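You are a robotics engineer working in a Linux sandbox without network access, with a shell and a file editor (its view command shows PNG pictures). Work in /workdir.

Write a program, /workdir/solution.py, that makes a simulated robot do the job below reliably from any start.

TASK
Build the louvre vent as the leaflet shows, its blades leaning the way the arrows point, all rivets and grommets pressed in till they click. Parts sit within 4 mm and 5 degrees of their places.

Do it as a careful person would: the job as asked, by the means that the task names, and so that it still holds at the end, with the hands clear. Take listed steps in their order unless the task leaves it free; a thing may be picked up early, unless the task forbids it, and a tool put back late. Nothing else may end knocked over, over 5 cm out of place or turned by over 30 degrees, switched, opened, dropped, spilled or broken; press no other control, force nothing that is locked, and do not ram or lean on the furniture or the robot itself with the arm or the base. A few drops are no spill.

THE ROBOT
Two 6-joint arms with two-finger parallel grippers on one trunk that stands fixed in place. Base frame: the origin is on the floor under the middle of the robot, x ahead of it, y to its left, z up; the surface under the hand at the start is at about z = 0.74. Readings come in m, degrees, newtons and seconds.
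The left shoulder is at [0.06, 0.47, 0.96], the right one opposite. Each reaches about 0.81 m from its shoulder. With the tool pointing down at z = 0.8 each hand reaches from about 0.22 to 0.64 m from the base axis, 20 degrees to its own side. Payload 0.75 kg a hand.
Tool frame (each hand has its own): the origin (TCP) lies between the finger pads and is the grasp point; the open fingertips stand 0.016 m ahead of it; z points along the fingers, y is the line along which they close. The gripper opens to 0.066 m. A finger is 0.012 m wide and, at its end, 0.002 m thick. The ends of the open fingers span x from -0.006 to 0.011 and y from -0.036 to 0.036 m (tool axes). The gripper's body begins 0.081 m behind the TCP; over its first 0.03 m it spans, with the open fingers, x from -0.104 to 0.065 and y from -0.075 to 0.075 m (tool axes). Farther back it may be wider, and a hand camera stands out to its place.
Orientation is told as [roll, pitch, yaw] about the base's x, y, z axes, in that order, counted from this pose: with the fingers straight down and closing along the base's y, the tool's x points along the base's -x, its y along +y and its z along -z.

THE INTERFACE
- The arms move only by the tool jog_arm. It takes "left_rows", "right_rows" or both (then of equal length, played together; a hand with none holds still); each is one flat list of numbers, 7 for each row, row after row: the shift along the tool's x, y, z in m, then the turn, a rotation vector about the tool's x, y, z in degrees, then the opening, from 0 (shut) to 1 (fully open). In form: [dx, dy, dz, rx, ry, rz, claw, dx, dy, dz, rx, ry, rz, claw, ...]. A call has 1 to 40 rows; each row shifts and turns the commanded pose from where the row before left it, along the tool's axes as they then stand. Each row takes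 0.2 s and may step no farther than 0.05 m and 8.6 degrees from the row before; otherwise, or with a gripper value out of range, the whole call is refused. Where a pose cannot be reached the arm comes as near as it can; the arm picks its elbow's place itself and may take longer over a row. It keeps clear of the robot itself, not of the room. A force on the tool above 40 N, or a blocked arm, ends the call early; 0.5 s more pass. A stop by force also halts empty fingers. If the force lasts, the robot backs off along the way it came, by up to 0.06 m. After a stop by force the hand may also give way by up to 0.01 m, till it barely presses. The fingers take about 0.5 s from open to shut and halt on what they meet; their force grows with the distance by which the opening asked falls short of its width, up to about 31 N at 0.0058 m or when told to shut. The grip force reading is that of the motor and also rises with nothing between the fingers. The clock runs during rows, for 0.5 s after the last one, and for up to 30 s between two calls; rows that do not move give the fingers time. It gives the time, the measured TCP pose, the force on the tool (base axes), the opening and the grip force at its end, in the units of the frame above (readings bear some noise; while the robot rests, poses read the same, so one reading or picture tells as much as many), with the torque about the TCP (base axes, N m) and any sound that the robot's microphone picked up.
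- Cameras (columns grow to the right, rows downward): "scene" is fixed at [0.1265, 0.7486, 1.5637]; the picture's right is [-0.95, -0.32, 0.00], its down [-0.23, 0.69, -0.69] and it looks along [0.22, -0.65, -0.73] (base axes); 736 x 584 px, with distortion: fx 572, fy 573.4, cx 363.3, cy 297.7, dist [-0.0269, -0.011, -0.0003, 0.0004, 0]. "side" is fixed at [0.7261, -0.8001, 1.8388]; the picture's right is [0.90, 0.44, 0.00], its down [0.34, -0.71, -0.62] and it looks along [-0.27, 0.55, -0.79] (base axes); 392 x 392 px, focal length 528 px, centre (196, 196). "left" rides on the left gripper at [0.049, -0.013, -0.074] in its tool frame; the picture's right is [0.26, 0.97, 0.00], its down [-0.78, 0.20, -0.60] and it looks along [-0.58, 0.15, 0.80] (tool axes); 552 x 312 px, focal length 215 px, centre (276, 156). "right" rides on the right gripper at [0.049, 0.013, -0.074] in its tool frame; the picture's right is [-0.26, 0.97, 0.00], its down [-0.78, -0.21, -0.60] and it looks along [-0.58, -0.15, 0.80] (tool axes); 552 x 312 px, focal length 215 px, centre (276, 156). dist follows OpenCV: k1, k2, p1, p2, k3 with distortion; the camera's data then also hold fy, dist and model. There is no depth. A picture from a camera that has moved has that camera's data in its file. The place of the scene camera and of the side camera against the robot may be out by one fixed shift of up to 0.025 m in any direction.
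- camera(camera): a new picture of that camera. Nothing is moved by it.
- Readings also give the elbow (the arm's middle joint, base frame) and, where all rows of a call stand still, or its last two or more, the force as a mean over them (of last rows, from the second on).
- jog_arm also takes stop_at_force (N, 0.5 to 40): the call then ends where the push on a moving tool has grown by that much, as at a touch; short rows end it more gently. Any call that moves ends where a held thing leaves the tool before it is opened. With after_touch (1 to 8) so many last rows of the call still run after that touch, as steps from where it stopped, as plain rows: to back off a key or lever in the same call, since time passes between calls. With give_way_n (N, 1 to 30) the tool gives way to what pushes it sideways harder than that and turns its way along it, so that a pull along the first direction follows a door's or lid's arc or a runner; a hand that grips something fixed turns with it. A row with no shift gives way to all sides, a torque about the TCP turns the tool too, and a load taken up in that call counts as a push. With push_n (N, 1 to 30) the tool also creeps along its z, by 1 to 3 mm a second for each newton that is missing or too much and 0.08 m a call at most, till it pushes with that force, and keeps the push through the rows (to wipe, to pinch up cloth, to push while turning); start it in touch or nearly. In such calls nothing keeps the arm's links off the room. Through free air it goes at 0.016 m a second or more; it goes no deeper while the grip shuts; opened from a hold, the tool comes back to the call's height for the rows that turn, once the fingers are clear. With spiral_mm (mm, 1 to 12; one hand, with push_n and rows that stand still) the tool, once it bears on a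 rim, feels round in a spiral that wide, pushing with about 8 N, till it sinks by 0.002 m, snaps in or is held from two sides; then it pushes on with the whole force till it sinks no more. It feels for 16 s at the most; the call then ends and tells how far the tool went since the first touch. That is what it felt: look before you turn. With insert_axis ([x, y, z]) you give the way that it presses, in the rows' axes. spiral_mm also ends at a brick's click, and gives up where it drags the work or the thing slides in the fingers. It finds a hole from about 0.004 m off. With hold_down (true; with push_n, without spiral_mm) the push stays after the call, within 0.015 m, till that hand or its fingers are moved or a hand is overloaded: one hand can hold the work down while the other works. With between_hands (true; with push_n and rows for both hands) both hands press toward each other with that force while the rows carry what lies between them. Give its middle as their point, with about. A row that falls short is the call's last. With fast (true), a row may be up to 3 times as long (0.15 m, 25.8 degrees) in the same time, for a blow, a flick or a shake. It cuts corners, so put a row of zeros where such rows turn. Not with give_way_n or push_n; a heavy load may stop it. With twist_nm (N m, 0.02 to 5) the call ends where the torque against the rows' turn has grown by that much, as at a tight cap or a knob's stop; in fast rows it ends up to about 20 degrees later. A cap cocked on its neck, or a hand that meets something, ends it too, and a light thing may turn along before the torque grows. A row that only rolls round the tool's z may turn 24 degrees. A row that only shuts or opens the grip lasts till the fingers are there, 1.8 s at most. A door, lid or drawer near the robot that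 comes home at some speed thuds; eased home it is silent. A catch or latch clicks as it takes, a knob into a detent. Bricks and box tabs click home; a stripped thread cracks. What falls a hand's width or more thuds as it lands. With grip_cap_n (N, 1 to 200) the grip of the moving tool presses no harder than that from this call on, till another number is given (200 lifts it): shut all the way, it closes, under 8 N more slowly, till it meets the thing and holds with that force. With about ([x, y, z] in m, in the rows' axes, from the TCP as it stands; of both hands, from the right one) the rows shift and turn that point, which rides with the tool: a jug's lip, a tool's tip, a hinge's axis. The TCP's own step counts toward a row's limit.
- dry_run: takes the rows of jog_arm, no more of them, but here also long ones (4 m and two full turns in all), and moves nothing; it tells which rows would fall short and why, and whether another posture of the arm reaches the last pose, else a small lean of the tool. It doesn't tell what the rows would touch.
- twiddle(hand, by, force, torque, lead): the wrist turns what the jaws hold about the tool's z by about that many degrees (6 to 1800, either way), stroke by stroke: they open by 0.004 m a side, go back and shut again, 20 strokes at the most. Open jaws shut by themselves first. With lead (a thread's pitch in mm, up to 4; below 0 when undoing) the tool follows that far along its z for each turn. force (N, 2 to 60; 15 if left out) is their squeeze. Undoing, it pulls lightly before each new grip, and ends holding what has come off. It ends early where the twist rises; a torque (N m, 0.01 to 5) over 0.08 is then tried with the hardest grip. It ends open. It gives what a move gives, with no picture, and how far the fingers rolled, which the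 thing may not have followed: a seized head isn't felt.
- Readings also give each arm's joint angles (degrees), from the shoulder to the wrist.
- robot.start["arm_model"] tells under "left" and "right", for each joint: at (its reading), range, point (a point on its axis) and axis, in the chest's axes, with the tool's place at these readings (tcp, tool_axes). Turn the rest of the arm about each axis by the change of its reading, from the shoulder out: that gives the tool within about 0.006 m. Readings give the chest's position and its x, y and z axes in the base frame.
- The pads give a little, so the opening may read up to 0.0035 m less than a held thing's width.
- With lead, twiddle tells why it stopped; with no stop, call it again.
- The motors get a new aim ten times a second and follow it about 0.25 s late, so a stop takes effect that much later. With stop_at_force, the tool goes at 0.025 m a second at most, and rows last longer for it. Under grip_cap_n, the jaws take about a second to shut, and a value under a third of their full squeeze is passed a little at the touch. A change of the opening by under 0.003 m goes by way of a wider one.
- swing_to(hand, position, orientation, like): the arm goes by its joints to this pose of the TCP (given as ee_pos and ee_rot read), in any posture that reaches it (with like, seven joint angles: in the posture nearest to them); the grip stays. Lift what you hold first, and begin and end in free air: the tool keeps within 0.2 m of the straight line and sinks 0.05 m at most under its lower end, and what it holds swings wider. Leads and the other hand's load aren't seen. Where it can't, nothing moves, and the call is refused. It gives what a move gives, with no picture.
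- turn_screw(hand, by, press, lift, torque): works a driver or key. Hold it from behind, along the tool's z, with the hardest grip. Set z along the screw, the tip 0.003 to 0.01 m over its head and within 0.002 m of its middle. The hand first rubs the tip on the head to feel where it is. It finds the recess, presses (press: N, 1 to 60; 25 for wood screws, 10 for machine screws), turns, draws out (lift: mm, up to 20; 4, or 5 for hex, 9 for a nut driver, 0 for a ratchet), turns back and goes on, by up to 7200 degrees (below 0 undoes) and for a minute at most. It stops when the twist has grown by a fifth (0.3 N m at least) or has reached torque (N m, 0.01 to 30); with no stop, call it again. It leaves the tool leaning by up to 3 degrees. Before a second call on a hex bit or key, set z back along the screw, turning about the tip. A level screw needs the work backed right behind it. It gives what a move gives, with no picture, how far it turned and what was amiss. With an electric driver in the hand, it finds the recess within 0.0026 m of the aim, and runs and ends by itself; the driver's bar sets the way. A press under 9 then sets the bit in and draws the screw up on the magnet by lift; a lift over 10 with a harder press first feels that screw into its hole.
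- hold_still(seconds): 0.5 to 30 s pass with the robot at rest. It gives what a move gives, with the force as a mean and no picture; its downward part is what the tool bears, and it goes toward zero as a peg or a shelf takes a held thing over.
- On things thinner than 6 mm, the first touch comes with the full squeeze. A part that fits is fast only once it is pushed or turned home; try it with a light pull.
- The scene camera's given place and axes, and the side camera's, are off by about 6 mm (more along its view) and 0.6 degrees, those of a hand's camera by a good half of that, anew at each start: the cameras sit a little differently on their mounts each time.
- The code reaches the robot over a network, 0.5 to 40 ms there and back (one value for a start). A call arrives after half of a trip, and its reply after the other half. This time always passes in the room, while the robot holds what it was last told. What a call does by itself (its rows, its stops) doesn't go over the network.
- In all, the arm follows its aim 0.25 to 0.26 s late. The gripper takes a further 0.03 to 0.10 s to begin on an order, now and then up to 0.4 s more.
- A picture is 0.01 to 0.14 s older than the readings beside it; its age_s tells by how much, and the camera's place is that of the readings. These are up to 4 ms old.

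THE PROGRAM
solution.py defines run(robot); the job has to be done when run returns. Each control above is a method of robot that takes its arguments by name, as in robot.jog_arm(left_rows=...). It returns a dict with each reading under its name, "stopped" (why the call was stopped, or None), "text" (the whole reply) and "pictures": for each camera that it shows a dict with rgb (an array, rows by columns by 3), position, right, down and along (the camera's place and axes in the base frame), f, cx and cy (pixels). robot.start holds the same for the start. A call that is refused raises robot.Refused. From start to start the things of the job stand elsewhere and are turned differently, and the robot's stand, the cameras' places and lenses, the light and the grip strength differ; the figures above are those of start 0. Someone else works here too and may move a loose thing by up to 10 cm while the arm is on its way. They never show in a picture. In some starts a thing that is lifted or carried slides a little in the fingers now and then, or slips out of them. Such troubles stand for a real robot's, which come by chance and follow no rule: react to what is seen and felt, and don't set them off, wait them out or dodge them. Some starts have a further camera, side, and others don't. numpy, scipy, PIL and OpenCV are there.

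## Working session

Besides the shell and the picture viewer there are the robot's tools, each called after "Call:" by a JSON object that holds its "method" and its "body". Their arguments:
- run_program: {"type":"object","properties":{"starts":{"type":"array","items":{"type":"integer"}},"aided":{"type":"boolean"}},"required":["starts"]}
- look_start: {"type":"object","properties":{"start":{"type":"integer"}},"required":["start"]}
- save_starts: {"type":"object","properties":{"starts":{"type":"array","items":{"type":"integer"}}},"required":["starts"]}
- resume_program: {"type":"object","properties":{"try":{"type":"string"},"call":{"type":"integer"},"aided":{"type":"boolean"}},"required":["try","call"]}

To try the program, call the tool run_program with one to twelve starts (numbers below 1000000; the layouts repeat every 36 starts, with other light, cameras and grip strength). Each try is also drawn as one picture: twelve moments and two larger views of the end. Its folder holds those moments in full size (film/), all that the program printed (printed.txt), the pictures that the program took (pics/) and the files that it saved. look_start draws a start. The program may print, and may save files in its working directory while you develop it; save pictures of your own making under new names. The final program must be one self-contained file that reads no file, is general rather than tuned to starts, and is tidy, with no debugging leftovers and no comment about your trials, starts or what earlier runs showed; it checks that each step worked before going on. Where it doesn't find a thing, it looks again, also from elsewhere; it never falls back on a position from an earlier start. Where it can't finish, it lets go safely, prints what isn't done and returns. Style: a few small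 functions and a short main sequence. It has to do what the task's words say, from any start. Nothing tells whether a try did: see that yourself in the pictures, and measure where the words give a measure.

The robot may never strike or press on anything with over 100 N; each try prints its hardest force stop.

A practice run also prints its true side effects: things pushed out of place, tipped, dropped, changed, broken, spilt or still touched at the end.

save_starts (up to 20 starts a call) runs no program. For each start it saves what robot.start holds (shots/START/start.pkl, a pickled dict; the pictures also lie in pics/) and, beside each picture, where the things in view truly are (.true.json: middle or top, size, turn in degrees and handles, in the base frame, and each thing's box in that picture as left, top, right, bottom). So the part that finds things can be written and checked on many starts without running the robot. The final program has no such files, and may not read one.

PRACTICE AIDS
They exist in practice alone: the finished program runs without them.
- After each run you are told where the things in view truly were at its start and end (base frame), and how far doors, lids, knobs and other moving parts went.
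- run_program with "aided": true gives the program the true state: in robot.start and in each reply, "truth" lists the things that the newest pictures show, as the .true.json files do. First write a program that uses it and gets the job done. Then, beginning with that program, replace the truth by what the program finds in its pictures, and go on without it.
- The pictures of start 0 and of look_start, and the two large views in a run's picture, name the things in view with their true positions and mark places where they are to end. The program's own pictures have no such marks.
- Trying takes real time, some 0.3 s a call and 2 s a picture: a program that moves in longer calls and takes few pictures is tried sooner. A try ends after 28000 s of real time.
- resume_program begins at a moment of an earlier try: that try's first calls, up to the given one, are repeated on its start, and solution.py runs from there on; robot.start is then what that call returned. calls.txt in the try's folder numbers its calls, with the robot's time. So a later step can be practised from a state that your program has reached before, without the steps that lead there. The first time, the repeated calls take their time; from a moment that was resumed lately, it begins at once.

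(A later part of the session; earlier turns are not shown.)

```bash
cd /workdir && cat src/j_hold.py
```

```text
# ---------------------------------------------------------------- choosing a grasp

GAPE, TIGHT, NEVER = 10, 200, 1000
Move = namedtuple("Move", "cost arm grasp seat turn")


def strain(arm, T):
    """What it costs the joints to take a pose and to come to it from above."""
    if T[2, 2] > -0.3:
        return NEVER
    margin = min(arm.margin(T), arm.margin(raised(T, 30)))
    awkward = abs(arm.joints(T)[5]) / 2 + 5 * abs(T[2, 1]) + 60 * max(0, T[2, 2] + 0.6)
    return NEVER if margin < -1.8 else max(0, 12 - margin) ** 2 / 12 + 20 * max(0, -margin) + awkward


def easiest(arm, poses, opening, ignore):
    """The cost and the number of the best of some poses for the hand."""
    costs, best = [strain(arm, T) for T in poses], (NEVER, 0)
    for k in np.argsort(costs):
        if costs[k] >= best[0]:
            break
        room = arm.room(raised(poses[k], 3), opening * MM, ignore)
        if room >= 1 or room > -3 and arm.room(raised(poses[k], 18), opening * MM, ignore) >= 1:
            best = min(best, (costs[k] + 2 * max(0, 4 - room) + TIGHT * (room < 1), k))
    return best


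def plan(cell, part, start, seats):
    """The cheapest way to take a part from the pose start to one of the seats with one grasp. Grasps that failed cost more."""
    turns, best = part.kind.turns, Move(NEVER, None, None, None, None)
    for grasp, arm in itertools.product(part.kind.grasps, cell.arms):
        if grasp.cost >= best.cost:
            break
        taking, first = easiest(arm, [start @ T @ grasp.pose for T in turns], grasp.width + GAPE, [part])
        taking += 4 * part.tried[arm, grasp.cost]
        for seat in seats if grasp.cost + taking < best.cost else ():
            goal = seat.pose(seat.steps[-1])
            placing, last = easiest(arm, [goal @ T @ grasp.pose for T in turns], grasp.width + 4, [part])
            cost = grasp.cost + taking + placing + seat.cost
            if cost < best.cost:
                best = Move(cost, arm, grasp._replace(pose=turns[first] @ grasp.pose), seat, turns[last] @ inv(turns[first]))
    return best


def holes(cell):
    """The rivets' holes in the kit's plate."""
    return [Seat(cell.board, at(-150, 189.9 + 55 * k, PLATE), straight(15, 7, 3, 0)) for k in range(4)]


def free(cell, part, seats):
    return [seat for seat in seats if cell.clearance(raised(seat.pose(), 16)[None, :3, 3], [part]) > 14 * MM]


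def rests(cell, part):
    """Free places where a part can be set down to be taken anew."""
    def rest(place, cost=0):
        return Seat(cell.board, place, straight(5, 0.5), "rough", cost)

    if not part.kind.is_pin:
        places = {SCREEN: [at(-186, 0, 46.5)], FRAME: [at(10, 275, 0) @ spin(Z, yaw) for yaw in (0, 90, -90)]}
        return [rest(place) for place in places.get(part.kind, ())]
    shape, upright = part.shape, part.pose()[2, 2]
    spots = [at(x, y, 0) for x, y in ((-180, 125), (-180, -130), (-70, 180), (10, 290), (20, -285))]
    spots = [spot @ spin(Z, heading((cell.board.pose() @ spot)[:3, 3] - SHOULDERS["left" if spot[1, 3] > 0 else "right"])) for spot in spots]
    lying = [rest(spot @ at(0, 0, shape.radius) @ spin(Z, yaw) @ spin(Y, 90), 8) for spot in spots for yaw in (180, 0, 90, -90)]
    standing = [rest(spot @ at(0, 0, shape.stem), 2 if part.kind is GROMMET else 8) for spot in spots[:2]]
    return free(cell, part, lying * int(upright < 0.5) + (standing + holes(cell) * (part.kind is RIVET)) * int(upright > -0.5))


def next_move(cell, part, seats, unknown=100):
    """Plans the move to a seat or, where that is much easier, to a resting place. What follows that costs unknown at the most."""
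    best = plan(cell, part, part.pose(), seats)
    for rest in rests(cell, part) if best.cost > 12 else ():
        first = plan(cell, part, part.pose(), [rest])
        if first.cost + 5 < best.cost:
            cost = first.cost + min(plan(cell, part, rest.pose(), seats).cost, unknown) + 5
            best = first._replace(cost=cost) if cost < best.cost else best
    return best


# ---------------------------------------------------------------- picking up and putting down

def take_hold(arm, thing, grasp):
    """Shuts the fingers on a thing, steering by the hand's camera. Tells whether they hold it."""
    def over(mm):
        return pose(way * mm * MM) @ thing.pose() @ grasp.pose

    def room_along(way):
        return min(8, *[arm.room(pose(way * mm * MM) @ T, arm.claw * FULL_OPENING, [thing]) for mm in (22, 33, 44, 55)])

    T, arm.claw = thing.pose() @ grasp.pose, (grasp.width + GAPE) * MM / FULL_OPENING
    way = max((unit(Z - T[:3, 2]), Z), key=room_along)
    arm.travel(over(55))
    for height, within in ((55, 6), (22, 2.5)):
        arm.settle(over(height), within)
        if not arm.look(thing):
            return False
        arm.settle(over(height), within / 1.5)
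    arm.glide(over(0), 0.03)
    arm.settle(over(0), 1.0, 4)
    arm.grip(0)
    return grips(arm, grasp)


def grips(arm, grasp):
    return abs(arm.opening / MM - grasp.width + 1) < min(2.5, grasp.width / 2.1)


def pick(arm, part, grasp):
    if not take_hold(arm, part, grasp):
        raise Trouble(f"the {part.name} is not where it was")
    arm.held, arm.undo = part, Move(0, arm, grasp, Seat(part.carrier, part.place.value, straight(18, 8, 0.5), "rough"), np.eye(4))
    place = inv(arm.pose()) @ part.pose()
    part.hand_over(arm, place, moved_doubt(inv(place) @ pose(FINGERTIP), doubt_of([1, 0.6, 1], [1.2, 2, 1])))
    arm.glide(raised(arm.pose(), 20), 0.04)


def observe(move):
    """Looks at the seat and at the held part, which may have slid between the fingers. Tells whether both were seen."""
    arm, part, carrier = move.arm, move.arm.held, move.seat.carrier
    if not grips(arm, move.grasp):
        raise Trouble(f"the {part.name} slipped out of the hand")
    plumb = pose(FINGERTIP) @ spin(Y, heading(arm.pose()[2, [2, 0]]))
    slide = moved_doubt(inv(part.place.value) @ plumb, doubt_of([0.2, 0.05, 0.6], [0.1, 1.2, 0.1]))
    part.place.fade(1, slide)
    eyes = [arm] if arm.other().parked else [arm.other(), arm]
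    seat_seen = any([eye.look(carrier) or eye.view.located for eye in eyes])
    edge_on = part.kind is BLADE and len(eyes) > 1
    return any([eye.view.sees(part, (part.place, 50 * slide)) for eye in eyes[:2 - edge_on]]) and (seat_seen or move.seat.manner == "rough")


def tool_for(move, step):
    """The hand's pose that holds the part at a step on its way into the seat."""
    return move.seat.pose(step) @ move.turn @ inv(move.arm.held.place.value)


def lag(part, T, way):
    """By how many mm a part's worst corner lies short of the pose T, or beside it. A blade has play along its length."""
    points = part.shape.surface()
    misses = (carry(inv(T) @ part.pose(), points) - points) / MM * [1, 0.55 if part.kind is BLADE else 1, 1] @ T[:3, :3].T
    return max((misses @ way).max(), 0.75 * np.linalg.norm(np.cross(misses, way), axis=1).max())


def advance(move, step):
    """Moves the held part on by a step, with a light push if need be. Tells whether it got there without catching."""
    arm, seat, T = move.arm, move.seat, tool_for(move, step)
    for force in (0, 3):
        arm.glide(T, 0.02, push=-seat.way() * force)
        if seat.manner == "watched" or force:
            observe(move)
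        if lag(arm.held, seat.pose(step) @ move.turn, seat.way()) < 2.8 or arm.cell.snaps > 0:
            return True
    return False


def press(move, T, forces):
    """Pushes toward the seat at a pose, harder and harder, till a pin has snapped in, and then eases off."""
    arm, way = move.arm, move.seat.way()
    for force in forces:
        if arm.cell.snaps <= 0:
            arm.glide(T, 0.03, push=-way * force)
    arm.glide(arm.pose(), push=-way)


def snap_in(move):
    """Presses the held pin home. Tells whether it has snapped in, or at least stands deep in its hole."""
    pin, seat = move.arm.held, move.seat
    press(move, tool_for(move, np.eye(4)), (5, 10, 16))
    return move.arm.cell.snaps > 0 or observe(move) and lag(pin, seat.pose() @ move.turn, seat.way()) < 0.55 * pin.shape.stem


def cramped(move):
    """Tells whether the part has slid so far between the fingers that the hand no longer fits at the seat."""
    arm, part = move.arm, move.arm.held
    slid = gap(move.grasp.pose, inv(part.place.value)) / np.repeat([4 * MM, 5 * DEG], 3)
    return np.abs(slid).max() > 1 and easiest(arm, [tool_for(move, move.seat.steps[-1])], move.grasp.width + 4, [part])[0] >= TIGHT


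def enter(move, tries=14):
    """Lines the held part up and moves it in. Where it catches, it is lifted and tried again a little aside."""
    arm, seat, first = move.arm, move.seat, move.seat.steps[0]
    arm.travel(raised(tool_for(move, first), 18))
    arm.cell.snaps = 0
    if seat.manner == "watched":
        watch(arm.other(), seat.pose(first)[:3, 3])
    observe(move)
    for attempt in range(tries):
        aside = at(*0.6 * np.sqrt(attempt) * np.array([np.cos(2.4 * attempt), np.sin(2.4 * attempt)]), 0)
        if cramped(move):
            raise Trouble(f"the {arm.held.name} has slid between the fingers")
        arm.settle(raised(tool_for(move, first), 1), 2)
        if not observe(move):
            raise Trouble(f"the {arm.held.name} is not seen over its place")
        arm.settle(tool_for(move, aside @ first), 0.8)
        passed = [first, *itertools.takewhile(lambda step: advance(move, aside @ step), seat.steps[1:])]
        if len(passed) == len(seat.steps) and (seat.manner != "snaps" or snap_in(move)):
            return
        for step in reversed(passed):
            arm.glide(tool_for(move, aside @ step), 0.04, push=np.zeros(3))
    raise Trouble(f"the {arm.held.name} does not go in")


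def release(move):
    """Opens the fingers a little, draws them back and opens them wider."""
    arm, part = move.arm, move.arm.held
    expect(move, part)
    arm.held = None
    arm.grip(move.grasp.width + 5)
    arm.glide(pose(move.seat.way() * 30 * MM) @ arm.pose())
    arm.claw = (move.grasp.width + 25) * MM / FULL_OPENING
    arm.glide(raised(arm.pose(), 12))


def expect(move, part):
    """Takes a part to have dropped into its seat."""
    fall = np.linalg.norm(move.seat.steps[-1][:3, 3]) / MM
    part.hand_over(move.seat.carrier, move.seat.place @ move.turn, doubt_of([1, 1, 1 + fall / 5], [1, 1, 0.7]))
    move.arm.cell.jolt()


def thumb(move, part, T, forces):
    """Presses a part home with the shut fingertips. The hand would hold it there at the pose T."""
    def back(mm):
        return pose(move.seat.way() * mm * MM) @ T

    arm = move.arm
    expect(move, part)
    top = next(mm for mm in range(3, 60) if part.shape.distance(carry(inv(part.pose()) @ back(mm), hand_points(0))) > 0)
    arm.grip(0)
    arm.travel(back(top + 25))
    arm.settle(back(top + 5 + np.linalg.norm(move.seat.steps[-1][:3, 3]) / MM), 1.2)
    press(move, back(top - 1), forces)
    arm.claw = 0.2
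    arm.glide(back(top + 35))


def sits(move, part, within=4):
    """Tells whether a part is seen within so many mm of its seat, from where a hand is or else from above."""
    def seated(view):
        return view.sees(part) and lag(part, move.seat.pose() @ move.turn, move.seat.way()) < within

    eye = move.arm if move.arm.other().parked else move.arm.other()
    eye.look(part.carrier)
    return seated(eye.view) or seated(look_at(eye.cell, part.pose()[:3, 3], 0.2))


def put(move):
    part, cell, manner = move.arm.held, move.arm.cell, move.seat.manner
    enter(move)
    home = tool_for(move, np.eye(4))
    release(move)
    if manner == "snaps" and cell.snaps <= 0:
        thumb(move, part, home, (5, 12, 20))
        if cell.snaps <= 0:
            raise Trouble(f"the {part.name} does not click")
    if not sits(move, part) and manner in ("plain", "watched"):
        thumb(move, part, home, (3,))
        if not sits(move, part, 8 if part.kind is BLADE else 4):
            raise Trouble(f"the {part.name} does not sit in its place")
    part.seated = manner != "rough"


def bring(cell, part, seats):
    """Brings a part to one of the seats, by way of resting places if need be."""
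    find(cell, part)
    for leg in range(5):
        move = next_move(cell, part, seats, 100 + 60 * leg)
        if move.cost >= NEVER:
            break
        part.tried[move.arm, move.grasp.cost] += 1
        pick(move.arm, part, move.grasp)
        put(move)
        part.tried.clear()
        if move.seat in seats:
            return
    raise Trouble(f"the {part.name} could not be brought to its place")


# ---------------------------------------------------------------- when something goes amiss

def lower_blindly(move):
    """Lowers the held part as if it had not turned between the fingers. If it hangs askew, the ground levels it."""
    arm, part = move.arm, move.arm.held
    slid = carry(inv(part.place.value), FINGERTIP) - carry(move.grasp.pose, FINGERTIP)
    part.place.value = inv(pose(slid) @ move.grasp.pose)
    arm.glide(raised(arm.pose(), 50))
    arm.travel(raised(tool_for(move, np.eye(4)), 60))
    for height in (45, 20):
        arm.look()
        arm.settle(raised(tool_for(move, np.eye(4)), height), 1.2)
    arm.glide(tool_for(move, move.seat.steps[-1]), 0.02, push=np.zeros(3))


def put_back(arm):
    """Sets the held part down where it was taken from."""
    try:
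        arm.glide(raised(arm.pose(), 30))
        enter(arm.undo, 4)
    except Trouble:
        lower_blindly(arm.undo)
    release(arm.undo)


def clear_hands(cell):
    for arm in cell.arms:
        if arm.held and grips(arm, arm.undo.grasp):
            put_back(arm)
        elif arm.held:
            arm.held.lose(cell)
            arm.held = None
        if arm.pose()[2, 3] < 0.9:
            arm.grip(arm.opening / MM + 5)
            arm.glide(raised(arm.pose(), 30))


def recover(cell):
    """Empties and lifts the hands, and makes sure of the board's place."""
    clear_hands(cell)
    cell.board.loosen([6, 3, 0.1], [0.02, 0.02, 1.5])
    view = look_at(cell, cell.housing.pose()[:3, 3], 0.3)
    if view.sees(cell.housing) < FOUND and view.sees(cell.frame) < FOUND:
        find_housing(cell, cell.board)


def insist(cell, step, *arguments):
    """Does a step, and begins it anew when it goes amiss."""
    for attempt in range(5):
        try:
            if attempt:
                recover(cell)
            return step(cell, *arguments)
        except Trouble as trouble:
            print(f"{trouble}; that was attempt {attempt + 1}")
            last = trouble
    raise last


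# ---------------------------------------------------------------- sliding the board

SWERVE = 0.85
RAILS = [Grasp(grasp_at((x, side * 54.7, 6), lean), 14, cost) for x, lean, cost in ((-185, 0, 0), (-223, 20, 3)) for side in (-1, 1)]


def pull(arm, hold, way):
    """Moves the board, gripped at the place hold, along a level way, learning the force that it takes."""
    board, start, push, count = arm.cell.board, arm.pose(), 14 * unit(way), int(np.linalg.norm(way) / 0.008) + 1
    place = board.pose()
    board.loosen([2.5, 2.5, 0.1], [0.02, 0.02, 1.2], hold)
    for share in np.r_[np.arange(1, count + 1) / count, 1]:
        goal = pose(way * share) @ start
        arm.glide(goal, 0.04, push)
        push = np.clip(push + 800 * (goal - arm.pose())[:3, 3], [-26, -10, -4], [26, 10, 4])
        moved = (arm.pose() - start)[:3, 3] * [1, 1, 0]
        swerve = hold @ spin(Z, -np.sign(hold[1, 3]) * SWERVE * moved[0] / DEG) @ inv(hold)
        board.place.value = inv(board.carrier.pose()) @ pose(moved) @ place @ swerve
    arm.relax()


def next_leg(cell, goal):
    """The arm, the rail and the way for the next stretch. Each rail turns the board a little, so they are used by turns."""
    way, askew, legs = (goal - cell.board.pose())[:3, 3], gap(cell.board.pose(), goal)[5], []
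    riding = [thing for thing in cell.things if thing is cell.board or thing.carrier not in (None, cell.table)]
    for arm, rail in itertools.product(cell.arms, RAILS):
        mends = -np.sign(rail.pose[1, 3] * way[0]) * askew / SWERVE
        length = np.clip((abs(way[0]) + mends) / 2 + 0.004, min(0.02, abs(way[0])), min(0.07, abs(way[0])))
        leg, T = np.array([np.sign(way[0]) * length, np.clip(way[1], -0.05 * length, 0.05 * length), 0]), cell.board.pose() @ rail.pose
        cost = rail.cost + sum(easiest(arm, [end], rail.width + GAPE, ignore)[0] for end, ignore in ((T, []), (pose(leg) @ T, riding)))
        legs.append((cost - 300 * mends, arm, rail, leg))
    cost, *leg = min(legs, key=lambda leg: leg[0])
    if cost > NEVER / 2:
        raise Trouble("no hand can slide the board")
    return leg


def slide_board(cell, goal, within):
    """Slides the board, with all that is on it, by the rails of its comb rack, to within so many mm of the pose goal()."""
    board = cell.board
    for _ in range(10):
        if abs(goal()[0, 3] - board.pose()[0, 3]) < within * MM:
            return
        arm, rail, leg = next_leg(cell, goal())
        if not take_hold(arm, board, rail):
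            raise Trouble("the board was not gripped")
        pull(arm, pose(rail.pose[:3, 3]), leg)
        arm.grip(rail.width + GAPE)
        arm.glide(raised(arm.pose(), 50))
        arm.claw = 1.0
        arm.move(raised(board.pose() @ grasp_at((-120, rail.pose[1, 3] / MM, 0), 20), 170))
        arm.look(board)
    raise Trouble("the board does not slide")
```

```bash
cd /workdir && cat src/g_arm.py src/h_cell.py
```

```text
# ---------------------------------------------------------------- moving an arm

class Trouble(Exception):
    """A step did not go as it should."""


def raised(T, mm):
    return shift(z=mm * MM) @ T


class Arm:
    def __init__(self, cell, hand):
        self.cell, self.hand, self.side = cell, hand, 1 if hand == "left" else -1
        self.claw, self.parked, self.adrift = 1.0, False, True
        self.q = self.held = self.undo = self.view = None
        self.bias = np.zeros(6)
        self.offsets = Guess(cell.belief, np.zeros(6), np.diag((np.array([1.2, 0.6, 0.8, 3, 1.5, 1.8]) * DEG) ** 2))
        self.flex = Guess(cell.belief, np.zeros(6), doubt_of(0.8, 0.2))
        self.mount = Guess(cell.belief, MOUNTS[hand], doubt_of(3, 0.35))
        self.read(cell.robot.start)
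        self.aim = chain(hand, self.q)[0]

    def other(self):
        return self.cell.arms[self.hand == "left"]

    def read(self, reply):
        axes = Rotation.from_euler("xyz", reply[self.hand + "_ee_rot"], degrees=True).as_matrix() @ DOWN
        self.note(pose(reply[self.hand + "_ee_pos"], axes))
        self.opening, self.force = reply[self.hand + "_opening"], np.array(reply[self.hand + "_wrist_force"])

    def note(self, T):
        """Takes a reading of the tool's pose. What was learnt of the arm's flex fades as its posture changes."""
        q = joints_for(self.hand, T)
        keep = 1 if self.q is None else np.exp(-np.abs(q - self.q) @ [2, 2, 1.5, 1, 1, 0.7])
        self.q, self.flex.value = q, self.flex.value * keep
        self.flex.fade(keep, (1 - keep ** 2) * doubt_of(0.7, 0.2) + (1 - keep) ** 3 * doubt_of(2.5, 0.5))

    def pose(self, q=None):
        """Where the tool truly is when the joints read q."""
        return chain(self.hand, (self.q if q is None else q) + self.offsets.value)[0] @ nudge(self.flex.value)

    def eye(self):
        return self.pose() @ self.mount.value

    def joints(self, T):
        return joints_for(self.hand, T @ inv(nudge(self.flex.value))) - self.offsets.value

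    def bent(self, T, elbow):
        """The joints for a pose, drawn in till the elbow reads so many degrees. A nearly straight elbow may flip over."""
        q = self.joints(T)
        return q + max(0, elbow * DEG - q[2]) * np.array([0, -0.5, 1, 0, -0.5, 0])

    def margin(self, T):
        """Degrees that the joints have to spare at this pose."""
        q = self.joints(T)
        return np.minimum(q - LOWEST, HIGHEST - q).min() / DEG

    def room(self, T, opening=None, ignore=()):
        """The gap in mm between the hand, with what it holds, and everything else."""
        points = hand_points(self.opening if opening is None else opening)
        if self.held and self.held not in ignore:
            points = np.r_[points, carry(self.held.place.value, self.held.shape.surface())]
        return self.cell.clearance(carry(T, points), ignore) / MM

    def command(self, q):
        return chain(self.hand, np.clip(q - sag(self.hand, q), LOWEST - 4 * DEG, HIGHEST + 3.7 * DEG))[0]

    def swing(self, q):
        """Goes to these joint readings through free air, and so makes the commanded pose known."""
        T = self.command(q)
        self.cell.call("swing_to", hand=self.hand, position=T[:3, 3].tolist(), like=np.insert(q / DEG, 2, 0).tolist(),
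                       orientation=Rotation.from_matrix(T[:3, :3] @ DOWN).as_euler("xyz", degrees=True).tolist())
        self.aim, self.adrift = T, False

    def send(self, aims):
        """Plays commanded poses, one a row. An arm that is adrift already does what it can of them."""
        rows = []
        for T in aims:
            step = gap(self.aim, T)
            for left in range(int(max(np.linalg.norm(step[:3]) / 0.047, np.linalg.norm(step[3:]) / DEG / 8.4)) + 1, 0, -1):
                step = gap(self.aim, T) / left
                rows.append([*step[:3], *step[3:] / DEG, self.claw])
                self.aim = self.aim @ nudge(step)
        for first in range(0, len(rows), 40):
            reply = self.cell.call("jog_arm", **{self.hand + "_rows": np.ravel(rows[first:first + 40]).tolist()})
            if reply["stopped"] or "short by" in reply["text"]:
                tolerable, self.aim, self.adrift = self.adrift and not reply["stopped"], chain(self.hand, self.q)[0], True
                if tolerable:
                    return
                raise Trouble(f"the {self.hand} arm was stopped")

    def follow(self, path, push=None):
        """Runs through joint readings, leading each joint by its friction and by what the push (N) needs.

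        Without a push the way is free, so the arm learns its bias from where it ends, and then rests."""
        T, jacobian = chain(self.hand, self.q)
        effort = 0 if push is None else jacobian[:3].T @ (push @ T[:3, :3]) / STIFFNESS
        ways = np.clip((np.diff([self.q, *path], axis=0) + effort) / (0.05 * DEG), -1, 1)
        aims = [self.command(q + effort + self.bias + way * (FRICTION + FRICTION_PER_SAG * np.abs(sag(self.hand, q)))) for q, way in zip(path, ways)]
        self.send(aims + [aims[-1]] + (push is None) * [aims[-1], self.command(path[-1] + self.bias)])
        if push is None:
            miss = np.clip(path[-1] - self.q, -0.4 * DEG, 0.4 * DEG) * [0.25, 0.25, 0.2, 0.1, 0.2, 0.1]
            self.bias = np.clip(self.bias + miss, -0.7 * DEG, 0.7 * DEG)

    def line(self, start, end, speed):
        way = gap(start, end)
        count = int(max(np.linalg.norm(way[:3]), np.linalg.norm(way[3:]) / 4) / (0.2 * speed)) + 1
        return [np.clip(self.bent(start @ nudge(way * share), 20), LOWEST - 3 * DEG, HIGHEST + 2 * DEG) for share in np.arange(1, count + 1) / count]

    def glide(self, T, speed=0.06, push=None):
        self.follow(self.line(self.pose(), T, speed), push)

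    def relax(self):
        self.send([self.command(self.q + self.bias)])

    def error(self, T):
        """How far the fingertips are from a pose, in mm; the height counts less."""
        way = carry(T, FINGERTIP) - carry(self.pose(), FINGERTIP)
        return max(np.linalg.norm(way * [1, 1, 0.6]), 0.07 * np.linalg.norm(gap(self.pose(), T)[3:])) / MM

    def settle(self, T, within, tries=6):
        """Corrects the pose in free air till it is within so many mm."""
        for attempt in range(tries):
            if self.error(T) < within * (1 + attempt / 8):
                break
            self.glide(T)
            if self.force[2] > 20:
                self.glide(raised(self.pose(), 10))
                raise Trouble(f"the {self.hand} hand met something")

    def move(self, T):
        """Goes up, across and down to a pose, as low as is safe."""
        start = self.pose()
        for height in max(start[2, 3], T[2, 3]) + np.arange(0, 0.2, 0.02):
            ends = [self.pose(self.bent(shift(z=height - end[2, 3]) @ end, 34)) for end in (start, T)]
            first, last = [np.clip(self.joints(end), LOWEST, HIGHEST) for end in ends]
            count = int(np.abs((last - first) / DEG / [3, 3, 5, 7, 7, 7.5]).max() * 1.2) + 1
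            across = [first + (last - first) * share for share in np.interp(np.arange(1, count + 1) / count, (0, 0.15, 0.85, 1), (0, 0.08, 0.92, 1))]
            if all(self.room(self.pose(q)) > 15 for q in across):
                break
        if self.adrift:
            self.glide(ends[0])
            self.swing(first)
        self.bias = self.bias * [0, 0.7, 0.3, 0, 0, 0]
        self.follow(self.line(self.pose(), ends[0], 0.1) + across + self.line(ends[1], T, 0.1))

    def park(self):
        if not self.parked:
            self.move(hand_pose((0.34, self.side * 0.42, 0.98), -self.side * 10, 10))
        self.parked = True

    def travel(self, T):
        self.other().park()
        self.parked = False
        self.move(T)

    def grip(self, width):
        self.claw = float(np.clip(width * MM / FULL_OPENING, 0, 1))
        self.send([self.aim] * 3)

    def look(self, thing=None):
        """Takes a picture and finds the camera's place by the fixed things. Tells how well a thing is seen."""
        self.view = View(self)
        self.view.locate()
        for landmark in self.cell.landmarks[2:]:
            landmark is thing or self.view.sees(landmark)
        if thing is self.cell.board and self.view.located:
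            return self.view.located
        return thing and self.view.sees(thing, (self.flex, doubt_of(3, 0.5)), (thing.place, doubt_of(1.5, 0.5)))


# ---------------------------------------------------------------- the parts and the work place

Grasp = namedtuple("Grasp", "pose width cost")


def grasp_at(point, lean=0, yaw=0, beyond=0):
    """The tool's pose in a part's frame: its fingertips lie so far beyond the point, leaning about their closing line."""
    return hand_pose(np.array(point) * MM, yaw) @ spin(Y, -lean) @ pose(Z * beyond * MM - FINGERTIP)


def edge_grasps(width, spots, lowest, leans, yaw=0):
    """Grasps at spots (x, y, cost) that keep the fingertips' lower corner at the height lowest."""
    return [Grasp(grasp_at((x, y, lowest + 5 * abs(np.sin(lean * DEG))), lean, yaw), width, cost + abs(lean - 8) / 10)
            for x, y, cost in spots for lean in leans]


def pin_grasps(pin):
    """Grasps of a pin's head from above, from the side and from below, at a pinch also askew, and of the whole pin by its ends."""
    for lean, sign in itertools.product((0, 10, 20, 30, 40, 50, 60, 70, 120, 130, 135, 140), (1, -1)):
        up = 2.6 + 5 * np.sin(lean * DEG) + 2.5 * abs(np.cos(lean * DEG))
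        T = grasp_at((0, 0, up if lean < 90 else pin.height - up), sign * lean, beyond=2.5)
        for skew in (0, -22, 22) if 40 < lean < 130 else (0,):
            cost = abs(min(lean, 70) - 12) / 10 + (sign < 0) + 2 * abs(skew)
            yield Grasp(T @ pose(FINGERTIP) @ spin(Z, skew) @ pose(-FINGERTIP), 2 * pin.radius + abs(skew) / 15, cost)
    for sign in (1, -1):
        yield Grasp(at(0, 0, (pin.height - pin.stem) / 2) @ spin(X, sign * 90) @ grasp_at((0, 0, -4.5)), pin.height + pin.stem, 6)


class Kind:
    """What all parts of one sort share: shape, grasps, how many turns about z leave them alike and, for pins, their tint."""

    def __init__(self, name, shape, grasps, turns, tint=None):
        self.name, self.shape, self.grasps, self.tint = name, shape, sorted(grasps, key=lambda grasp: grasp.cost), tint
        self.is_pin = tint is not None
        self.turns = [spin(Z, 360 * k / turns) for k in range(turns)]


GROMMET_SHAPE = Pin(8.85, 10, (0.75, 1.8), 4, 6, (0, 47, 90, 180), bore=3.4)
RIVET_SHAPE = Pin(7.3, 10, (0.8, 2.2), 2.8, 12, (0, 66, 90, 112, 180))
BORDERS = [(x, y, -x / 12) for x in (-15, -39) for y in (86, -86)]
GROMMET = Kind("grommet", GROMMET_SHAPE, pin_grasps(GROMMET_SHAPE), 24, ((-0.8, -0.6, 0), -3.75))
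RIVET = Kind("rivet", RIVET_SHAPE, pin_grasps(RIVET_SHAPE), 24, ((0, -1, 0), 0.3))
SCREEN = Kind("screen", screen_shape(), edge_grasps(12, ((0, 0, 0), (-8, 0, 1)), 5.5, (0, 10, 15, 20)), 2)
COMB = Kind("comb", comb_shape(), edge_grasps(11, ((0, -2, 0), (0, -26, 2)), 30, (0, 10, 20, 30, 40), 90), 1)
BLADE = Kind("blade", blade_shape(), edge_grasps(3, ((0, 0, 0), (0, -15, 0.3), (0, -30, 1)), 30, (0, 10, 20, 30), 90)
             + edge_grasps(3, ((0, 0, 8),), 40, (0, 20), 90), 2)
FRAME = Kind("frame", frame_shape(), edge_grasps(24, BORDERS, 5, (0, 10, 20, 30, 40)) + edge_grasps(24, BORDERS, 5, (0, -15, -30), 180), 1)


class Part(Thing):
    """A part of the kit. While it is lost, it is thought to be out of the way under the table."""

    def __init__(self, cell, kind, place, doubt):
        super().__init__(cell, kind.name, kind.shape, cell.board, place, doubt)
        self.kind, self.tried, self.seated = kind, Counter(), not self.lost()

    def lost(self):
        return self.pose()[2, 3] < 0.6

    def hand_over(self, carrier, place, doubt):
        self.place.reset(place, doubt)
        self.carrier, self.seated = carrier, False

    def lose(self, cell):
        self.hand_over(cell.table, inv(cell.table.pose()) @ pose((*self.pose()[:2, 3], 0.5)), doubt_of(1, 1))


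def straight(*distances, way=Z):
    return [pose(way * mm * MM) for mm in distances]


class Seat:
    """A place for a part, with the steps that lead there: shifts and tilts in the carrier's axes. The fingers let go at the last one.

    A part snaps into it, is watched by the other hand on its way in, or need only be laid there roughly."""

    def __init__(self, carrier, place, steps, manner="plain", cost=0):
        self.carrier, self.place, self.steps, self.manner, self.cost = carrier, place, steps, manner, cost

    def pose(self, step=np.eye(4)):
        return self.carrier.pose() @ pose(self.place[:3, 3]) @ step @ pose(axes=self.place[:3, :3])

    def way(self):
        """The direction that leads out of the seat."""
        return unit((self.pose(self.steps[-2]) - self.pose(self.steps[-1]))[:3, 3])


class Cell:
    def __init__(self, robot):
        self.robot, self.belief, self.things, self.snaps = robot, Belief(), [], 0
        self.arms = Arm(self, "left"), Arm(self, "right")
        Thing(self, "robot", robot_shape(), None, np.eye(4), np.zeros((6, 6)))
        self.table = Thing(self, "table", table_shape(), None, shift(0.57, -0.02, 0.752), doubt_of([100, 100, 4], [0.1, 0.1, 5]))
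        self.board = Thing(self, "board", board_shape(), self.table, np.eye(4), doubt_of([1, 1, 0.01], [0.01, 0.01, 0.2]))
        self.housing = Thing(self, "housing", housing_shape(), self.board, np.eye(4), doubt_of([0.6, 0.6, 0.1], [0.02, 0.02, 0.3]))
        self.landmarks = [self.housing, self.board]
        self.grommets = [Part(self, GROMMET, at(-205, 189.9 + 55 * k, PLATE), doubt_of([0.8, 0.8, 0.5], 0.5)) for k in range(4)]
        self.screen = Part(self, SCREEN, at(42, -285.5, 0), doubt_of([3, 3, 0.2], [0.1, 0.1, 1]))
        self.combs = [Part(self, COMB, at(x, -0.5, 0), doubt_of([0.6, 2, 0.2], [0.1, 0.7, 0.3])) for x in (-155, -210)]
        self.blades = [Part(self, BLADE, at(-65 - 31 * k, -285.5, 0), doubt_of([0.6, 2, 0.2], [0.1, 1.5, 0.3])) for k in range(6)]
        self.frame = Part(self, FRAME, at(20, 300, -200), doubt_of(1, 1))
        self.rivets = [Part(self, RIVET, at(-180, 280, -200), doubt_of(1, 1)) for _ in range(4)]

    def clearance(self, points, ignore=()):
        things = [thing for thing in self.things if thing not in ignore and thing.carrier not in self.arms]
        return min(thing.shape.distance(carry(inv(thing.pose()), points)) for thing in things)

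    def jolt(self):
        """Allows for the little that fitting a part may have shifted the loose landmarks."""
        for thing in self.landmarks:
            thing.loosen([0.3, 0.3, 0.02], [0.01, 0.01, 0.1])

    def call(self, control, **arguments):
        """Makes a move, takes its readings and counts the pins that were heard to snap in and did not pop out."""
        try:
            reply = getattr(self.robot, control)(**arguments)
        except self.robot.Refused as refusal:
            raise Trouble(f"a move was refused ({refusal})") from refusal
        for arm in self.arms:
            arm.read(reply)
        heard = reply["text"].partition("heard:")[2].partition("\n")[0]
        self.snaps += heard.count("snap") + heard.count("click") - heard.count("pop")
        return reply
```

```bash
cd /workdir && cat src/i_find.py src/e_shapes.py
```

```text
# ---------------------------------------------------------------- finding things

def viewpoints(arm, point, distance, slants, headings):
    """Poses of the hand from which its camera sees a point between the open fingers, at these slants and facing these ways."""
    camera = MOUNTS[arm.hand][:3, 3]
    spot = camera + distance * unit(FINGERTIP + 0.02 * Z - camera)
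    return [hand_pose(point, toward, slant - 22, toward) @ pose(-spot * far) for far in (1, 1.3, 1.7, 2.2) for slant in slants for toward in headings]


def look_at(cell, point, distance, slant=7, aside=0):
    """Takes a picture of a point with the nearer hand's camera, slanting by at least so many degrees and turned aside if it can."""
    arm = min(cell.arms, key=lambda arm: np.linalg.norm(point - SHOULDERS[arm.hand]) - 0.03 * arm.side)
    outward = heading(point - SHOULDERS[arm.hand])
    poses = [T for headings in ([outward + aside] if aside else [0, outward], [outward])
             for T in viewpoints(arm, point, distance, range(slant, 60, 7), headings)]
    arm.claw = 1.0
    arm.travel(max(poses, key=lambda T: min(arm.margin(T), arm.room(T, FULL_OPENING) - 15, 5)))
    arm.look()
    return arm.view


def watch(arm, point):
    """Brings a hand's camera to look in from its own side while the other hand works at a point."""
    def ease(T):
        apart = HAND_SHAPE.distance(carry(inv(arm.other().pose()) @ T, hand_points(FULL_OPENING))) / MM
        return min(arm.margin(T), arm.room(T, FULL_OPENING) - 25, apart - 50, 5)

    arm.claw, arm.parked = 1.0, False
    arm.move(max(viewpoints(arm, point, 0.28, (43, 50, 36, 57), -arm.side * np.array([95, 85, 105, 70, 55, 40])), key=ease))


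def calibrate(arm):
    """Takes up a known pose and learns the camera's place on the hand from the fingers."""
    arm.swing(joints_for(arm.hand, hand_pose((0.36, arm.side * 0.17, 1.04), 0, 15)))
    view = View(arm)
    view.blocked[:] = False
    view.fit(finger_outline(arm.opening), lambda: inv(arm.mount.value))


def find_housing(cell, anchor):
    """Finds the housing, and with it the place of what it rides on: the table with the board, or the board alone."""
    places = flat_places(cell.board.pose(), (0.15, 0.2), range(-12, 13, 4))
    for (x, y), arm in itertools.product(((0.42, 0.1), (0.5, 0.15), (0.38, 0)), cell.arms):
        arm.travel(hand_pose((x, arm.side * y, 1.02), -arm.side * 20, 22, -arm.side * 40))
        view = View(arm)
        quality, T = view.best_of(cell.housing, view.likeliest(cell.housing.shape, places, 6), doubt_of([10, 10, 8], 3))
        if quality > FOUND:
            level = pose((*T[:2, 3], cell.board.pose()[2, 3]), turn(Z * heading(T[:3, 0]) * DEG))
            anchor.place.value = anchor.place.value @ inv(anchor.pose()) @ level @ inv(cell.housing.pose()) @ anchor.pose()
            anchor.loosen([25, 25, 0.1], [0.01, 0.01, 4])
            cell.belief.measure(lambda: view.place_of(cell.housing), inv(arm.eye()) @ T, doubt_of(2, 0.5))
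            if view.locate():
                return
    raise Trouble("the housing was not found")


def orient(cell, thing, mark):
    """Tells which way round a thing lies that looks alike after half a turn, but for a mark at this place (mm) on it."""
    odds = 0
    for side, distance in ((1, 0.2), (-1, 0.2), (1, 0.15), (-1, 0.15)):
        view = look_at(cell, carry(thing.pose(), np.array(mark) * [side, side, 1] * MM), distance, 25)
        if view.sees(thing):
            odds += view.odds(thing, thing.pose()) - view.odds(thing, thing.pose() @ spin(Z, 180))
        if abs(odds) > 8:
            break
    if odds < 0:
        thing.place.reset(thing.place.value @ spin(Z, 180), doubt_of([1, 1, 0.5], [0.2, 0.2, 0.4]))


def rest_poses(cell, pin, eye, point):
    """How a pin may stick in a hole or rest on something, if its head is seen along the ray from the eye through the point."""
    shape, half = pin.shape, pin.shape.height / 2
    stances = [(level, 0, half) for level in (FOOT, PLATE, FRAME_TOP)]
    for level, tilt in itertools.product((TABLE, 0, FOOT, 12, PLATE, FRAME_TOP), shape.tilts):
        sine, cosine = np.sin(tilt * DEG), np.cos(tilt * DEG)
        stances.append((level, tilt, max(shape.radius * sine + half * abs(cosine), (shape.stem + half) * cosine)))
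    for level, tilt, height in stances:
        head = eye + (point - eye) * (cell.board.pose()[2, 3] + (level + height) * MM - eye[2]) / (point - eye)[2]
        under, over = [head[None] + Z * (up - height) * MM for up in (-1.2, 1.2)]
        if abs(head[2] - point[2]) < 0.03 and cell.clearance(under) < 0 < cell.clearance(over, [cell.table]):
            for yaw in range(0, 360, 20 if tilt % 180 else 360):
                yield pose(head) @ spin(Z, yaw) @ spin(Y, tilt) @ at(0, 0, -half)


def level_doubt(T, mm, degrees):
    """The doubt of a part at the pose T, told along and about the room's axes."""
    return moved_doubt(pose(axes=T[:3, :3].T), doubt_of(mm, degrees))


def strays(view, pin):
    """Blobs of a pin's tint, low down or on top of the housing, that have ground under them and are no part of a known thing."""
    cell, eye = view.cell, view.arm.eye()[:3, 3]
    known = [carry(other.pose(), Z * 5 * MM) - eye for other in cell.things if other.shape is pin.shape and not other.lost()]
    for height, ground in ((8, TABLE), (FRAME_TOP + 8, RIM)):
        for point in view.blobs(height, *pin.kind.tint):
            ray = unit(eye - point)
            borne = cell.clearance(point[None] + Z * (ground - height) * MM) < 3 * MM
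            in_the_open = cell.clearance(point + ray * np.arange(12, 120, 2)[:, None] * MM) > 0
            if borne and in_the_open and all(np.linalg.norm(np.cross(ray, other)) > 11 * MM for other in known):
                yield point


def identify(cell, pin, point):
    """Has a close look at a blob from two sides, and takes it for the pin if it has its shape."""
    def refit(odds, quality, start, leeway):
        found, T = view.best_of(pin, [start], level_doubt(start, [1.5, 1.5, 0.5], [0.5, 0.5, 7]))
        return odds + view.odds(pin, T) - (np.linalg.norm((T - start)[:3, 3]) / leeway) ** 2 / 2, quality + found / 2, T

    view = look_at(cell, point, 0.14, 30, 30)
    near = [blob for blob in strays(view, pin) if np.linalg.norm(blob - point) < 0.03]
    if not near:
        return False
    point = min(near, key=lambda blob: np.linalg.norm(blob - point))
    fits = sorted([refit(0, 0, T, 5 * MM) for T in rest_poses(cell, pin, view.arm.eye()[:3, 3], point)], key=lambda fit: -fit[0])
    fits = [fit for fit in fits[:8] if 2 * fit[1] > SEEN]
    if not fits:
        return False
    view = look_at(cell, fits[0][2][:3, 3], 0.14, 30, -30)
    _, quality, T = max([refit(*fit, 1.6 * MM) for fit in fits], key=lambda fit: fit[0])
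    if quality > FOUND:
        ground = cell.board if cell.board.shape.distance(carry(inv(cell.board.pose()), [T[:3, 3] * [1, 1, 0] + Z * 0.747])) < 0 else cell.table
        pin.hand_over(ground, inv(ground.pose()) @ T, level_doubt(T, [2, 2, 0.8], [0.5, 0.5, 5]))
        view.sees(pin)
    return quality > FOUND


def spot(view, part, point):
    """Looks in one picture for a part that rests on its foot, turned any way, near a point."""
    board = view.cell.board
    places = flat_places(pose((*point[:2], board.pose()[2, 3])), (0.12, 0.12), range(0, 180, 4))
    for twin in [other for other in view.cell.things if other.shape is part.shape and not other.lost()]:
        places = places[np.abs(carry(inv(twin.pose()), places[:, :3, 3])[:, 0]) > 0.012]
    poses, doubt = view.likeliest(part.shape, places, 3), doubt_of([5, 5, 3], [2, 2, 3])
    quality, T = view.best_of(part, [T @ spin(Z, yaw) for T in poses for yaw in (0, 90, 180, 270)], doubt)
    if quality > FOUND:
        part.hand_over(board, inv(board.pose()) @ T, doubt)
        view.sees(part)


def seek(cell, *parts):
    """Finds what it can of some lost parts of one kind, looking first where they were last and then all over the work place."""
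    first = np.r_[parts[0].pose()[:2, 3], cell.board.pose()[2, 3]]
    points, dismissed = carry(cell.board.pose(), [(x, y, 0) for x in (-0.21, -0.08, 0.08) for y in (-0.28, 0.05, 0.36)]), []
    for point in [first, *sorted(points, key=lambda point: np.linalg.norm(point - first))]:
        missing = [part for part in parts if part.lost()]
        if not missing:
            return
        view = look_at(cell, point, 0.36)
        if not missing[0].kind.is_pin:
            spot(view, missing[0], point)
            continue
        blobs = [blob for blob in strays(view, missing[0]) if all(np.linalg.norm(blob - other) > 0.015 for other in dismissed)]
        for blob in blobs[:6]:
            if missing and identify(cell, missing[0], blob):
                missing.pop(0)
            else:
                dismissed.append(blob)


def find(cell, part):
    """Makes sure that a part's place is known. If no rack holds it, or after a mishap with it, it is looked at anew."""
    loose = part.kind in (SCREEN, FRAME)
    if (loose or part.tried) and not part.lost():
        part.place.fade(1, level_doubt(part.pose(), [9, 9, 1] if loose else [3, 3, 1], [1, 1, 3]))
        if part.kind.is_pin or look_at(cell, part.pose()[:3, 3], 0.26 if loose else 0.2).sees(part) < FOUND:
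            part.lose(cell)
    if part.lost():
        seek(cell, part)
        if part.lost():
            raise Trouble(f"the {part.name} was not found")
        if part.kind is FRAME:
            orient(cell, part, (81, 0, 20))


# ---------------------------------------------------------------- the kit's shapes (mm; x away from the robot, z up from each foot)

TABLE, PLATE, FOOT, RIM, FRAME_TOP, SLOT_LEAN = -12, 14, 10, 62, 65, 36.5


def at(x, y, z):
    return shift(x * MM, y * MM, z * MM)


def robot_shape():
    """The robot's platform with the arms' feet and the space between them, in the base frame."""
    robot = Shape().solid((-200, 190), (-650, 650), (760, 840)).solid((-200, 110), (-560, 560), (840, 960))
    for s in (-1, 1):
        robot.solid((-40, 150), (s * 380, s * 560), (840, 1000))
    return robot


def hand_shape():
    """A nearly shut hand with its cameras and its wrist, in the tool's frame."""
    hand = Shape().solid((-8, 12), (-15, 15), (15, -5)).solid((-16, 17), (-27, 27), (-5, -25)).solid((-25, 30), (-46, 46), (-25, -63))
    hand.solid((-20, 20), (-75, 75), (-63, -85)).solid((20, 65), (-25, 25), (-63, -85))
    return hand.solid((-104, -20), (-25, 25), (-85, -125)).solid((-35, 35), (-40, 40), (-85, -235))


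def table_shape():
    """The table, the leaflet that leans on it and room for whatever else lies there, round the board's first place."""
    table = Shape().solid((-270, 500), (-900, 900), (-50, TABLE))
    heights = (TABLE, -4, 8, 26, 60, 100, 150, 200, 250, 310)
    for low, high in zip(heights, heights[1:]):
        table.solid((177 + 0.58 * low, 450), (-310, 150), (TABLE, high))
    return table.solid((200, 450), (-900, 900), (TABLE, 50)).solid((-270, 500), (-900, -415), (TABLE, 40))


def board_shape():
    board = Shape().block((-245, 124), (-399, 399), (TABLE, 0))
    board.block((-225, -130), (166.7, 378), (0, PLATE))
    for k in range(4):
        board.ring(-150, 189.9 + 55 * k, PLATE, 3.3).ring(-205, 189.9 + 55 * k, PLATE, 4.4)
    for s in (-1, 1):
        board.block((-230, -135), (s * 47.8, s * 61.8), (0, 14)).block((-235, -50), (-285 + s * 62.3, -285 + s * 76.8), (0, 14))
    for s, t in SIGNS:
        board.path([(s * x, t * y, 7.7) for x, y in ((64, 139), (64, 150.7), (98, 150.7), (98, 113.6), (86.5, 113.6))])
        board.solid((s * 64, s * 98), (t * 139, t * 150.7), (0, 7.7)).solid((s * 86.5, s * 98), (t * 113.6, t * 150.7), (0, 7.7))
    return board


def housing_shape():
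    """With its arrows pointing to -x."""
    housing = Shape().rect((-103.4, 103.4), (-94.8, 94.8), RIM).rect((-81.4, 81.4), (-91.5, 91.5), RIM)
    housing.rect((-67.8, 67.8), (-77.4, 77.4), FOOT).rect((-67.8, 67.8), (-77.4, 77.4), 7)
    for s in (-1, 1):
        housing.solid((s * 81.4, s * 84.5), (-94.8, 94.8), (0, RIM)).solid((-84.5, 84.5), (s * 91.5, s * 94.8), (0, RIM))
        housing.solid((s * 81.4, s * 103.4), (-94.8, 94.8), (59, RIM)).solid((-85.6, 85.6), (s * 91.5, s * 138.2), (0, FOOT))
        housing.solid((s * 67.8, s * 81.4), (-91.5, 91.5), (7, FOOT)).solid((-81.4, 81.4), (s * 77.4, s * 91.5), (7, FOOT))
        housing.rect((-85.6, 85.6), (s * 94.8, s * 138.2), FOOT).rect((-24.8, 24.8), (s * 106.1, s * 129.6), FOOT)
        arrow = ((21.5, 0), (2, 9.3), (2, 3.2), (-21.3, 3.2), (-21.3, -3.2), (2, -3.2), (2, -9.3))
        housing.path([(-x, s * 117.9 + y, FOOT) for x, y in arrow], closed=True)
        housing.path([(s * 84.5, -94.8, 0), (s * 84.5, 94.8, 0)])
    for s, t in SIGNS:
        housing.ring(s * 55, t * 122, FOOT, 4.3).ring(s * 94, t * 62, RIM, 2.9).path([(s * 84.5, t * 94.8, FOOT), (s * 84.5, t * 94.8, 59)])
    return housing


def comb_shape():
    """Lengthwise along y, with the tops of its slots leaning to -y."""
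    outline, slope = [(-77.5, 0), (-80.7, 3), (-80.7, 46.2)], np.tan(SLOT_LEAN * DEG)
    for y in -71.4 + 23.95 * np.arange(6):
        outline += [(y, 46.2), (y + 27.6 * slope, 18.6), (y + 27.6 * slope + 4, 18.6), (y + 6, 43.5), (y + 6, 46.2)]
    outline += [(80.7, 46.2), (80.7, 3), (77.5, 0)]
    comb = Shape().solid((-5.3, 5.3), (-80.7, 80.7), (0, 46.2))
    for x in (-5.3, 5.3):
        comb.path([(x, y, z) for y, z in outline], closed=True)
    for y in [y for y, z in outline if z > 46]:
        comb.path([(-5.3, y, 46.2), (5.3, y, 46.2)])
    return comb


def blade_shape():
    """Lengthwise along y, standing on the edge that has the ears."""
    blade = Shape(size_doubt=0.02).solid((-1.3, 1.3), (-90, 90), (0, 30.5)).solid((-1.3, 1.3), (-72, 72), (0, 46.3))
    half = [(90, 0), (90, 30.5), (72, 30.5), (72, 46.3)]
    for x in (-1.3, 1.3):
        blade.path([(x, y, z) for y, z in half] + [(x, -y, z) for y, z in half[::-1]], closed=True)
    return blade


def screen_shape():
    screen = Shape().rect((-76.5, 76.5), (-90.2, 90.2), 3).solid((-76.5, 76.5), (-90.2, 90.2), (0, 3))
    for s in (-1, 1):
        screen.rect((-66, 66), (s * 6.6, s * 79.5), 3)
    return screen.block((-19.5, 19.5), (-5.6, 5.6), (3, 17.5))


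def frame_shape():
    frame = Shape().block((78.5, 82.6), (-37.3, 37.3), (12, 36))
    frame.rect((-106, 106), (-98, 98), 12).rect((-106, 106), (-98, 98), 0.7).rect((-78.2, 78.2), (-74, 74), 12).rect((-78.2, 78.2), (-74, 74), 9.7)
    for s in (-1, 1):
        frame.solid((s * 78.2, s * 106), (-98, 98), (9.7, 12)).solid((-106, 106), (s * 74, s * 98), (9.7, 12))
        frame.solid((-106, 106), (s * 96, s * 98), (0.7, 12)).solid((s * 104, s * 106), (-98, 98), (0.7, 12))
    for s, t in SIGNS:
        frame.ring(s * 93.7, t * 61.7, 12, 3.5)
    return frame


class Pin(Shape):
    """A round head with a bevelled top on a tapered stem; its origin lies under the head. It can come to rest at the tilts."""

    def __init__(self, radius, height, bevel, stem_radius, stem, tilts, bore=0):
        super().__init__(size_doubt=0.04)
        self.radius, self.height, self.stem, self.tilts, self.bore = radius, height, stem, tilts, bore
        self.profiles = (((radius, 0), (radius, height - bevel[1]), (radius - bevel[0], height)),
                         ((stem_radius - 0.8, -stem), (stem_radius, 1.5 - stem), (stem_radius, 0)))
        for r, zs in ((radius, (0, height)), (stem_radius, (-stem, 0))):
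            self.solid((-0.85 * r, 0.85 * r), (-0.85 * r, 0.85 * r), zs)

    def outline(self, eye):
        """The rims and flanks that show from this place."""
        outline, facing, away, up = Shape(), np.arctan2(eye[1], eye[0]), np.hypot(*eye[:2]) / MM, eye[2] / MM
        for profile in self.profiles:
            flanks = [np.arccos(np.clip((r + (R - r) / (H - h) * (up - h)) / away, -1, 1)) for (r, h), (R, H) in zip(profile, profile[1:])]
            halves = [np.pi * (up < profile[0][1]), *flanks, np.pi * (up > profile[-1][1])]
            for (r, z), half in zip(profile, np.maximum(halves[:-1], halves[1:])):
                angles = facing + np.linspace(-half, half, int(half * np.sqrt(r)) + 3)
                outline.path(np.c_[1.02 * r * np.cos(angles), 1.02 * r * np.sin(angles), z + 0 * angles])
            for ends, half, side in [(profile[k:k + 2], flanks[k], side) for k in (0, 1) for side in (-1, 1) if 0 < flanks[k] < np.pi]:
                outline.path([(r * np.cos(facing + side * half), r * np.sin(facing + side * half), z) for r, z in ends], piece=4)
        if self.bore and up > self.height:
            outline.ring(0, 0, self.height, self.bore)
        middles = outline.edges.mean(1)
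        rays = middles[:, None] + np.linspace(0.5, 25, 30)[:, None] * MM * unit(eye)
        inside = (np.hypot(rays[..., 0], rays[..., 1]) < self.radius * MM) & (np.abs(rays[..., 2] / MM - self.height / 2) < self.height / 2)
        on_stem = (middles[:, 2] < 1e-6) & (np.hypot(*middles.T[:2]) < 0.7 * self.radius * MM)
        return outline.edges[~(inside.any(1) & on_stem)]
```

```bash
cd /workdir && ls runs | tail -20; cat lg.sh; grep -n "left the tool" -r runs/019*/printed.txt | head -20; grep -n "attempt" runs/019*/printed.txt
```

```text
018_start126
018_start128
018_start134
018_start137
018_start138
018_start139
018_start142
018_start143
019_start147
019_start149
019_start150
019_start152
019_start156
019_start157
019_start163
019_start166
019_start170
019_start173
019_start176
019_start178
#!/bin/bash
# lg.sh run [from-pattern] : short log
sed -n "/${2:-.}/,\$p" runs/$1/log.txt | grep -v -e "^    pic [0-9]* . [a-z]* q0.[5-9]" -e "^    best" -e "^seek \[" -e "^    pic .* comb q" -e "heard: snap$" -e "^next_leg" -e "^pull" -e odds -e "None stops so far" -e "^    pic .* \(all\|housing\|board\) q" | sed '/^Traceback/,$d; /File "/,$d' | sed 's/  */ /g; s/\[ /[/g; s/ \]/]/g; s/-0\. /0 /g; s/-0\.\]/0]/g; s/\. / /g; s/\.\]/]/g; s/\[call /[/; s/ -> / /; s/ ! call / !/; s/ waist.*//; s/ aside \[0 0\]//; s/ q \[.*//' | cut -c1-170
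runs/019_start149/printed.txt:1:the frame does not go in; that was attempt 1
runs/019_start149/printed.txt:2:the right arm was stopped; that was attempt 1
runs/019_start150/printed.txt:1:the left arm was stopped; that was attempt 1
runs/019_start150/printed.txt:2:the grommet is not where it was; that was attempt 1
runs/019_start150/printed.txt:3:the grommet is not seen over its place; that was attempt 2
runs/019_start150/printed.txt:4:the right arm was stopped; that was attempt 1
runs/019_start150/printed.txt:5:the right arm was stopped; that was attempt 2
runs/019_start150/printed.txt:6:the left arm was stopped; that was attempt 3
runs/019_start156/printed.txt:1:the grommet is not where it was; that was attempt 1
runs/019_start163/printed.txt:1:the right arm was stopped; that was attempt 1
runs/019_start170/printed.txt:1:the left arm was stopped; that was attempt 1
runs/019_start178/printed.txt:1:the rivet is not seen over its place; that was attempt 1
runs/019_start178/printed.txt:2:the rivet is not seen over its place; that was attempt 2
```

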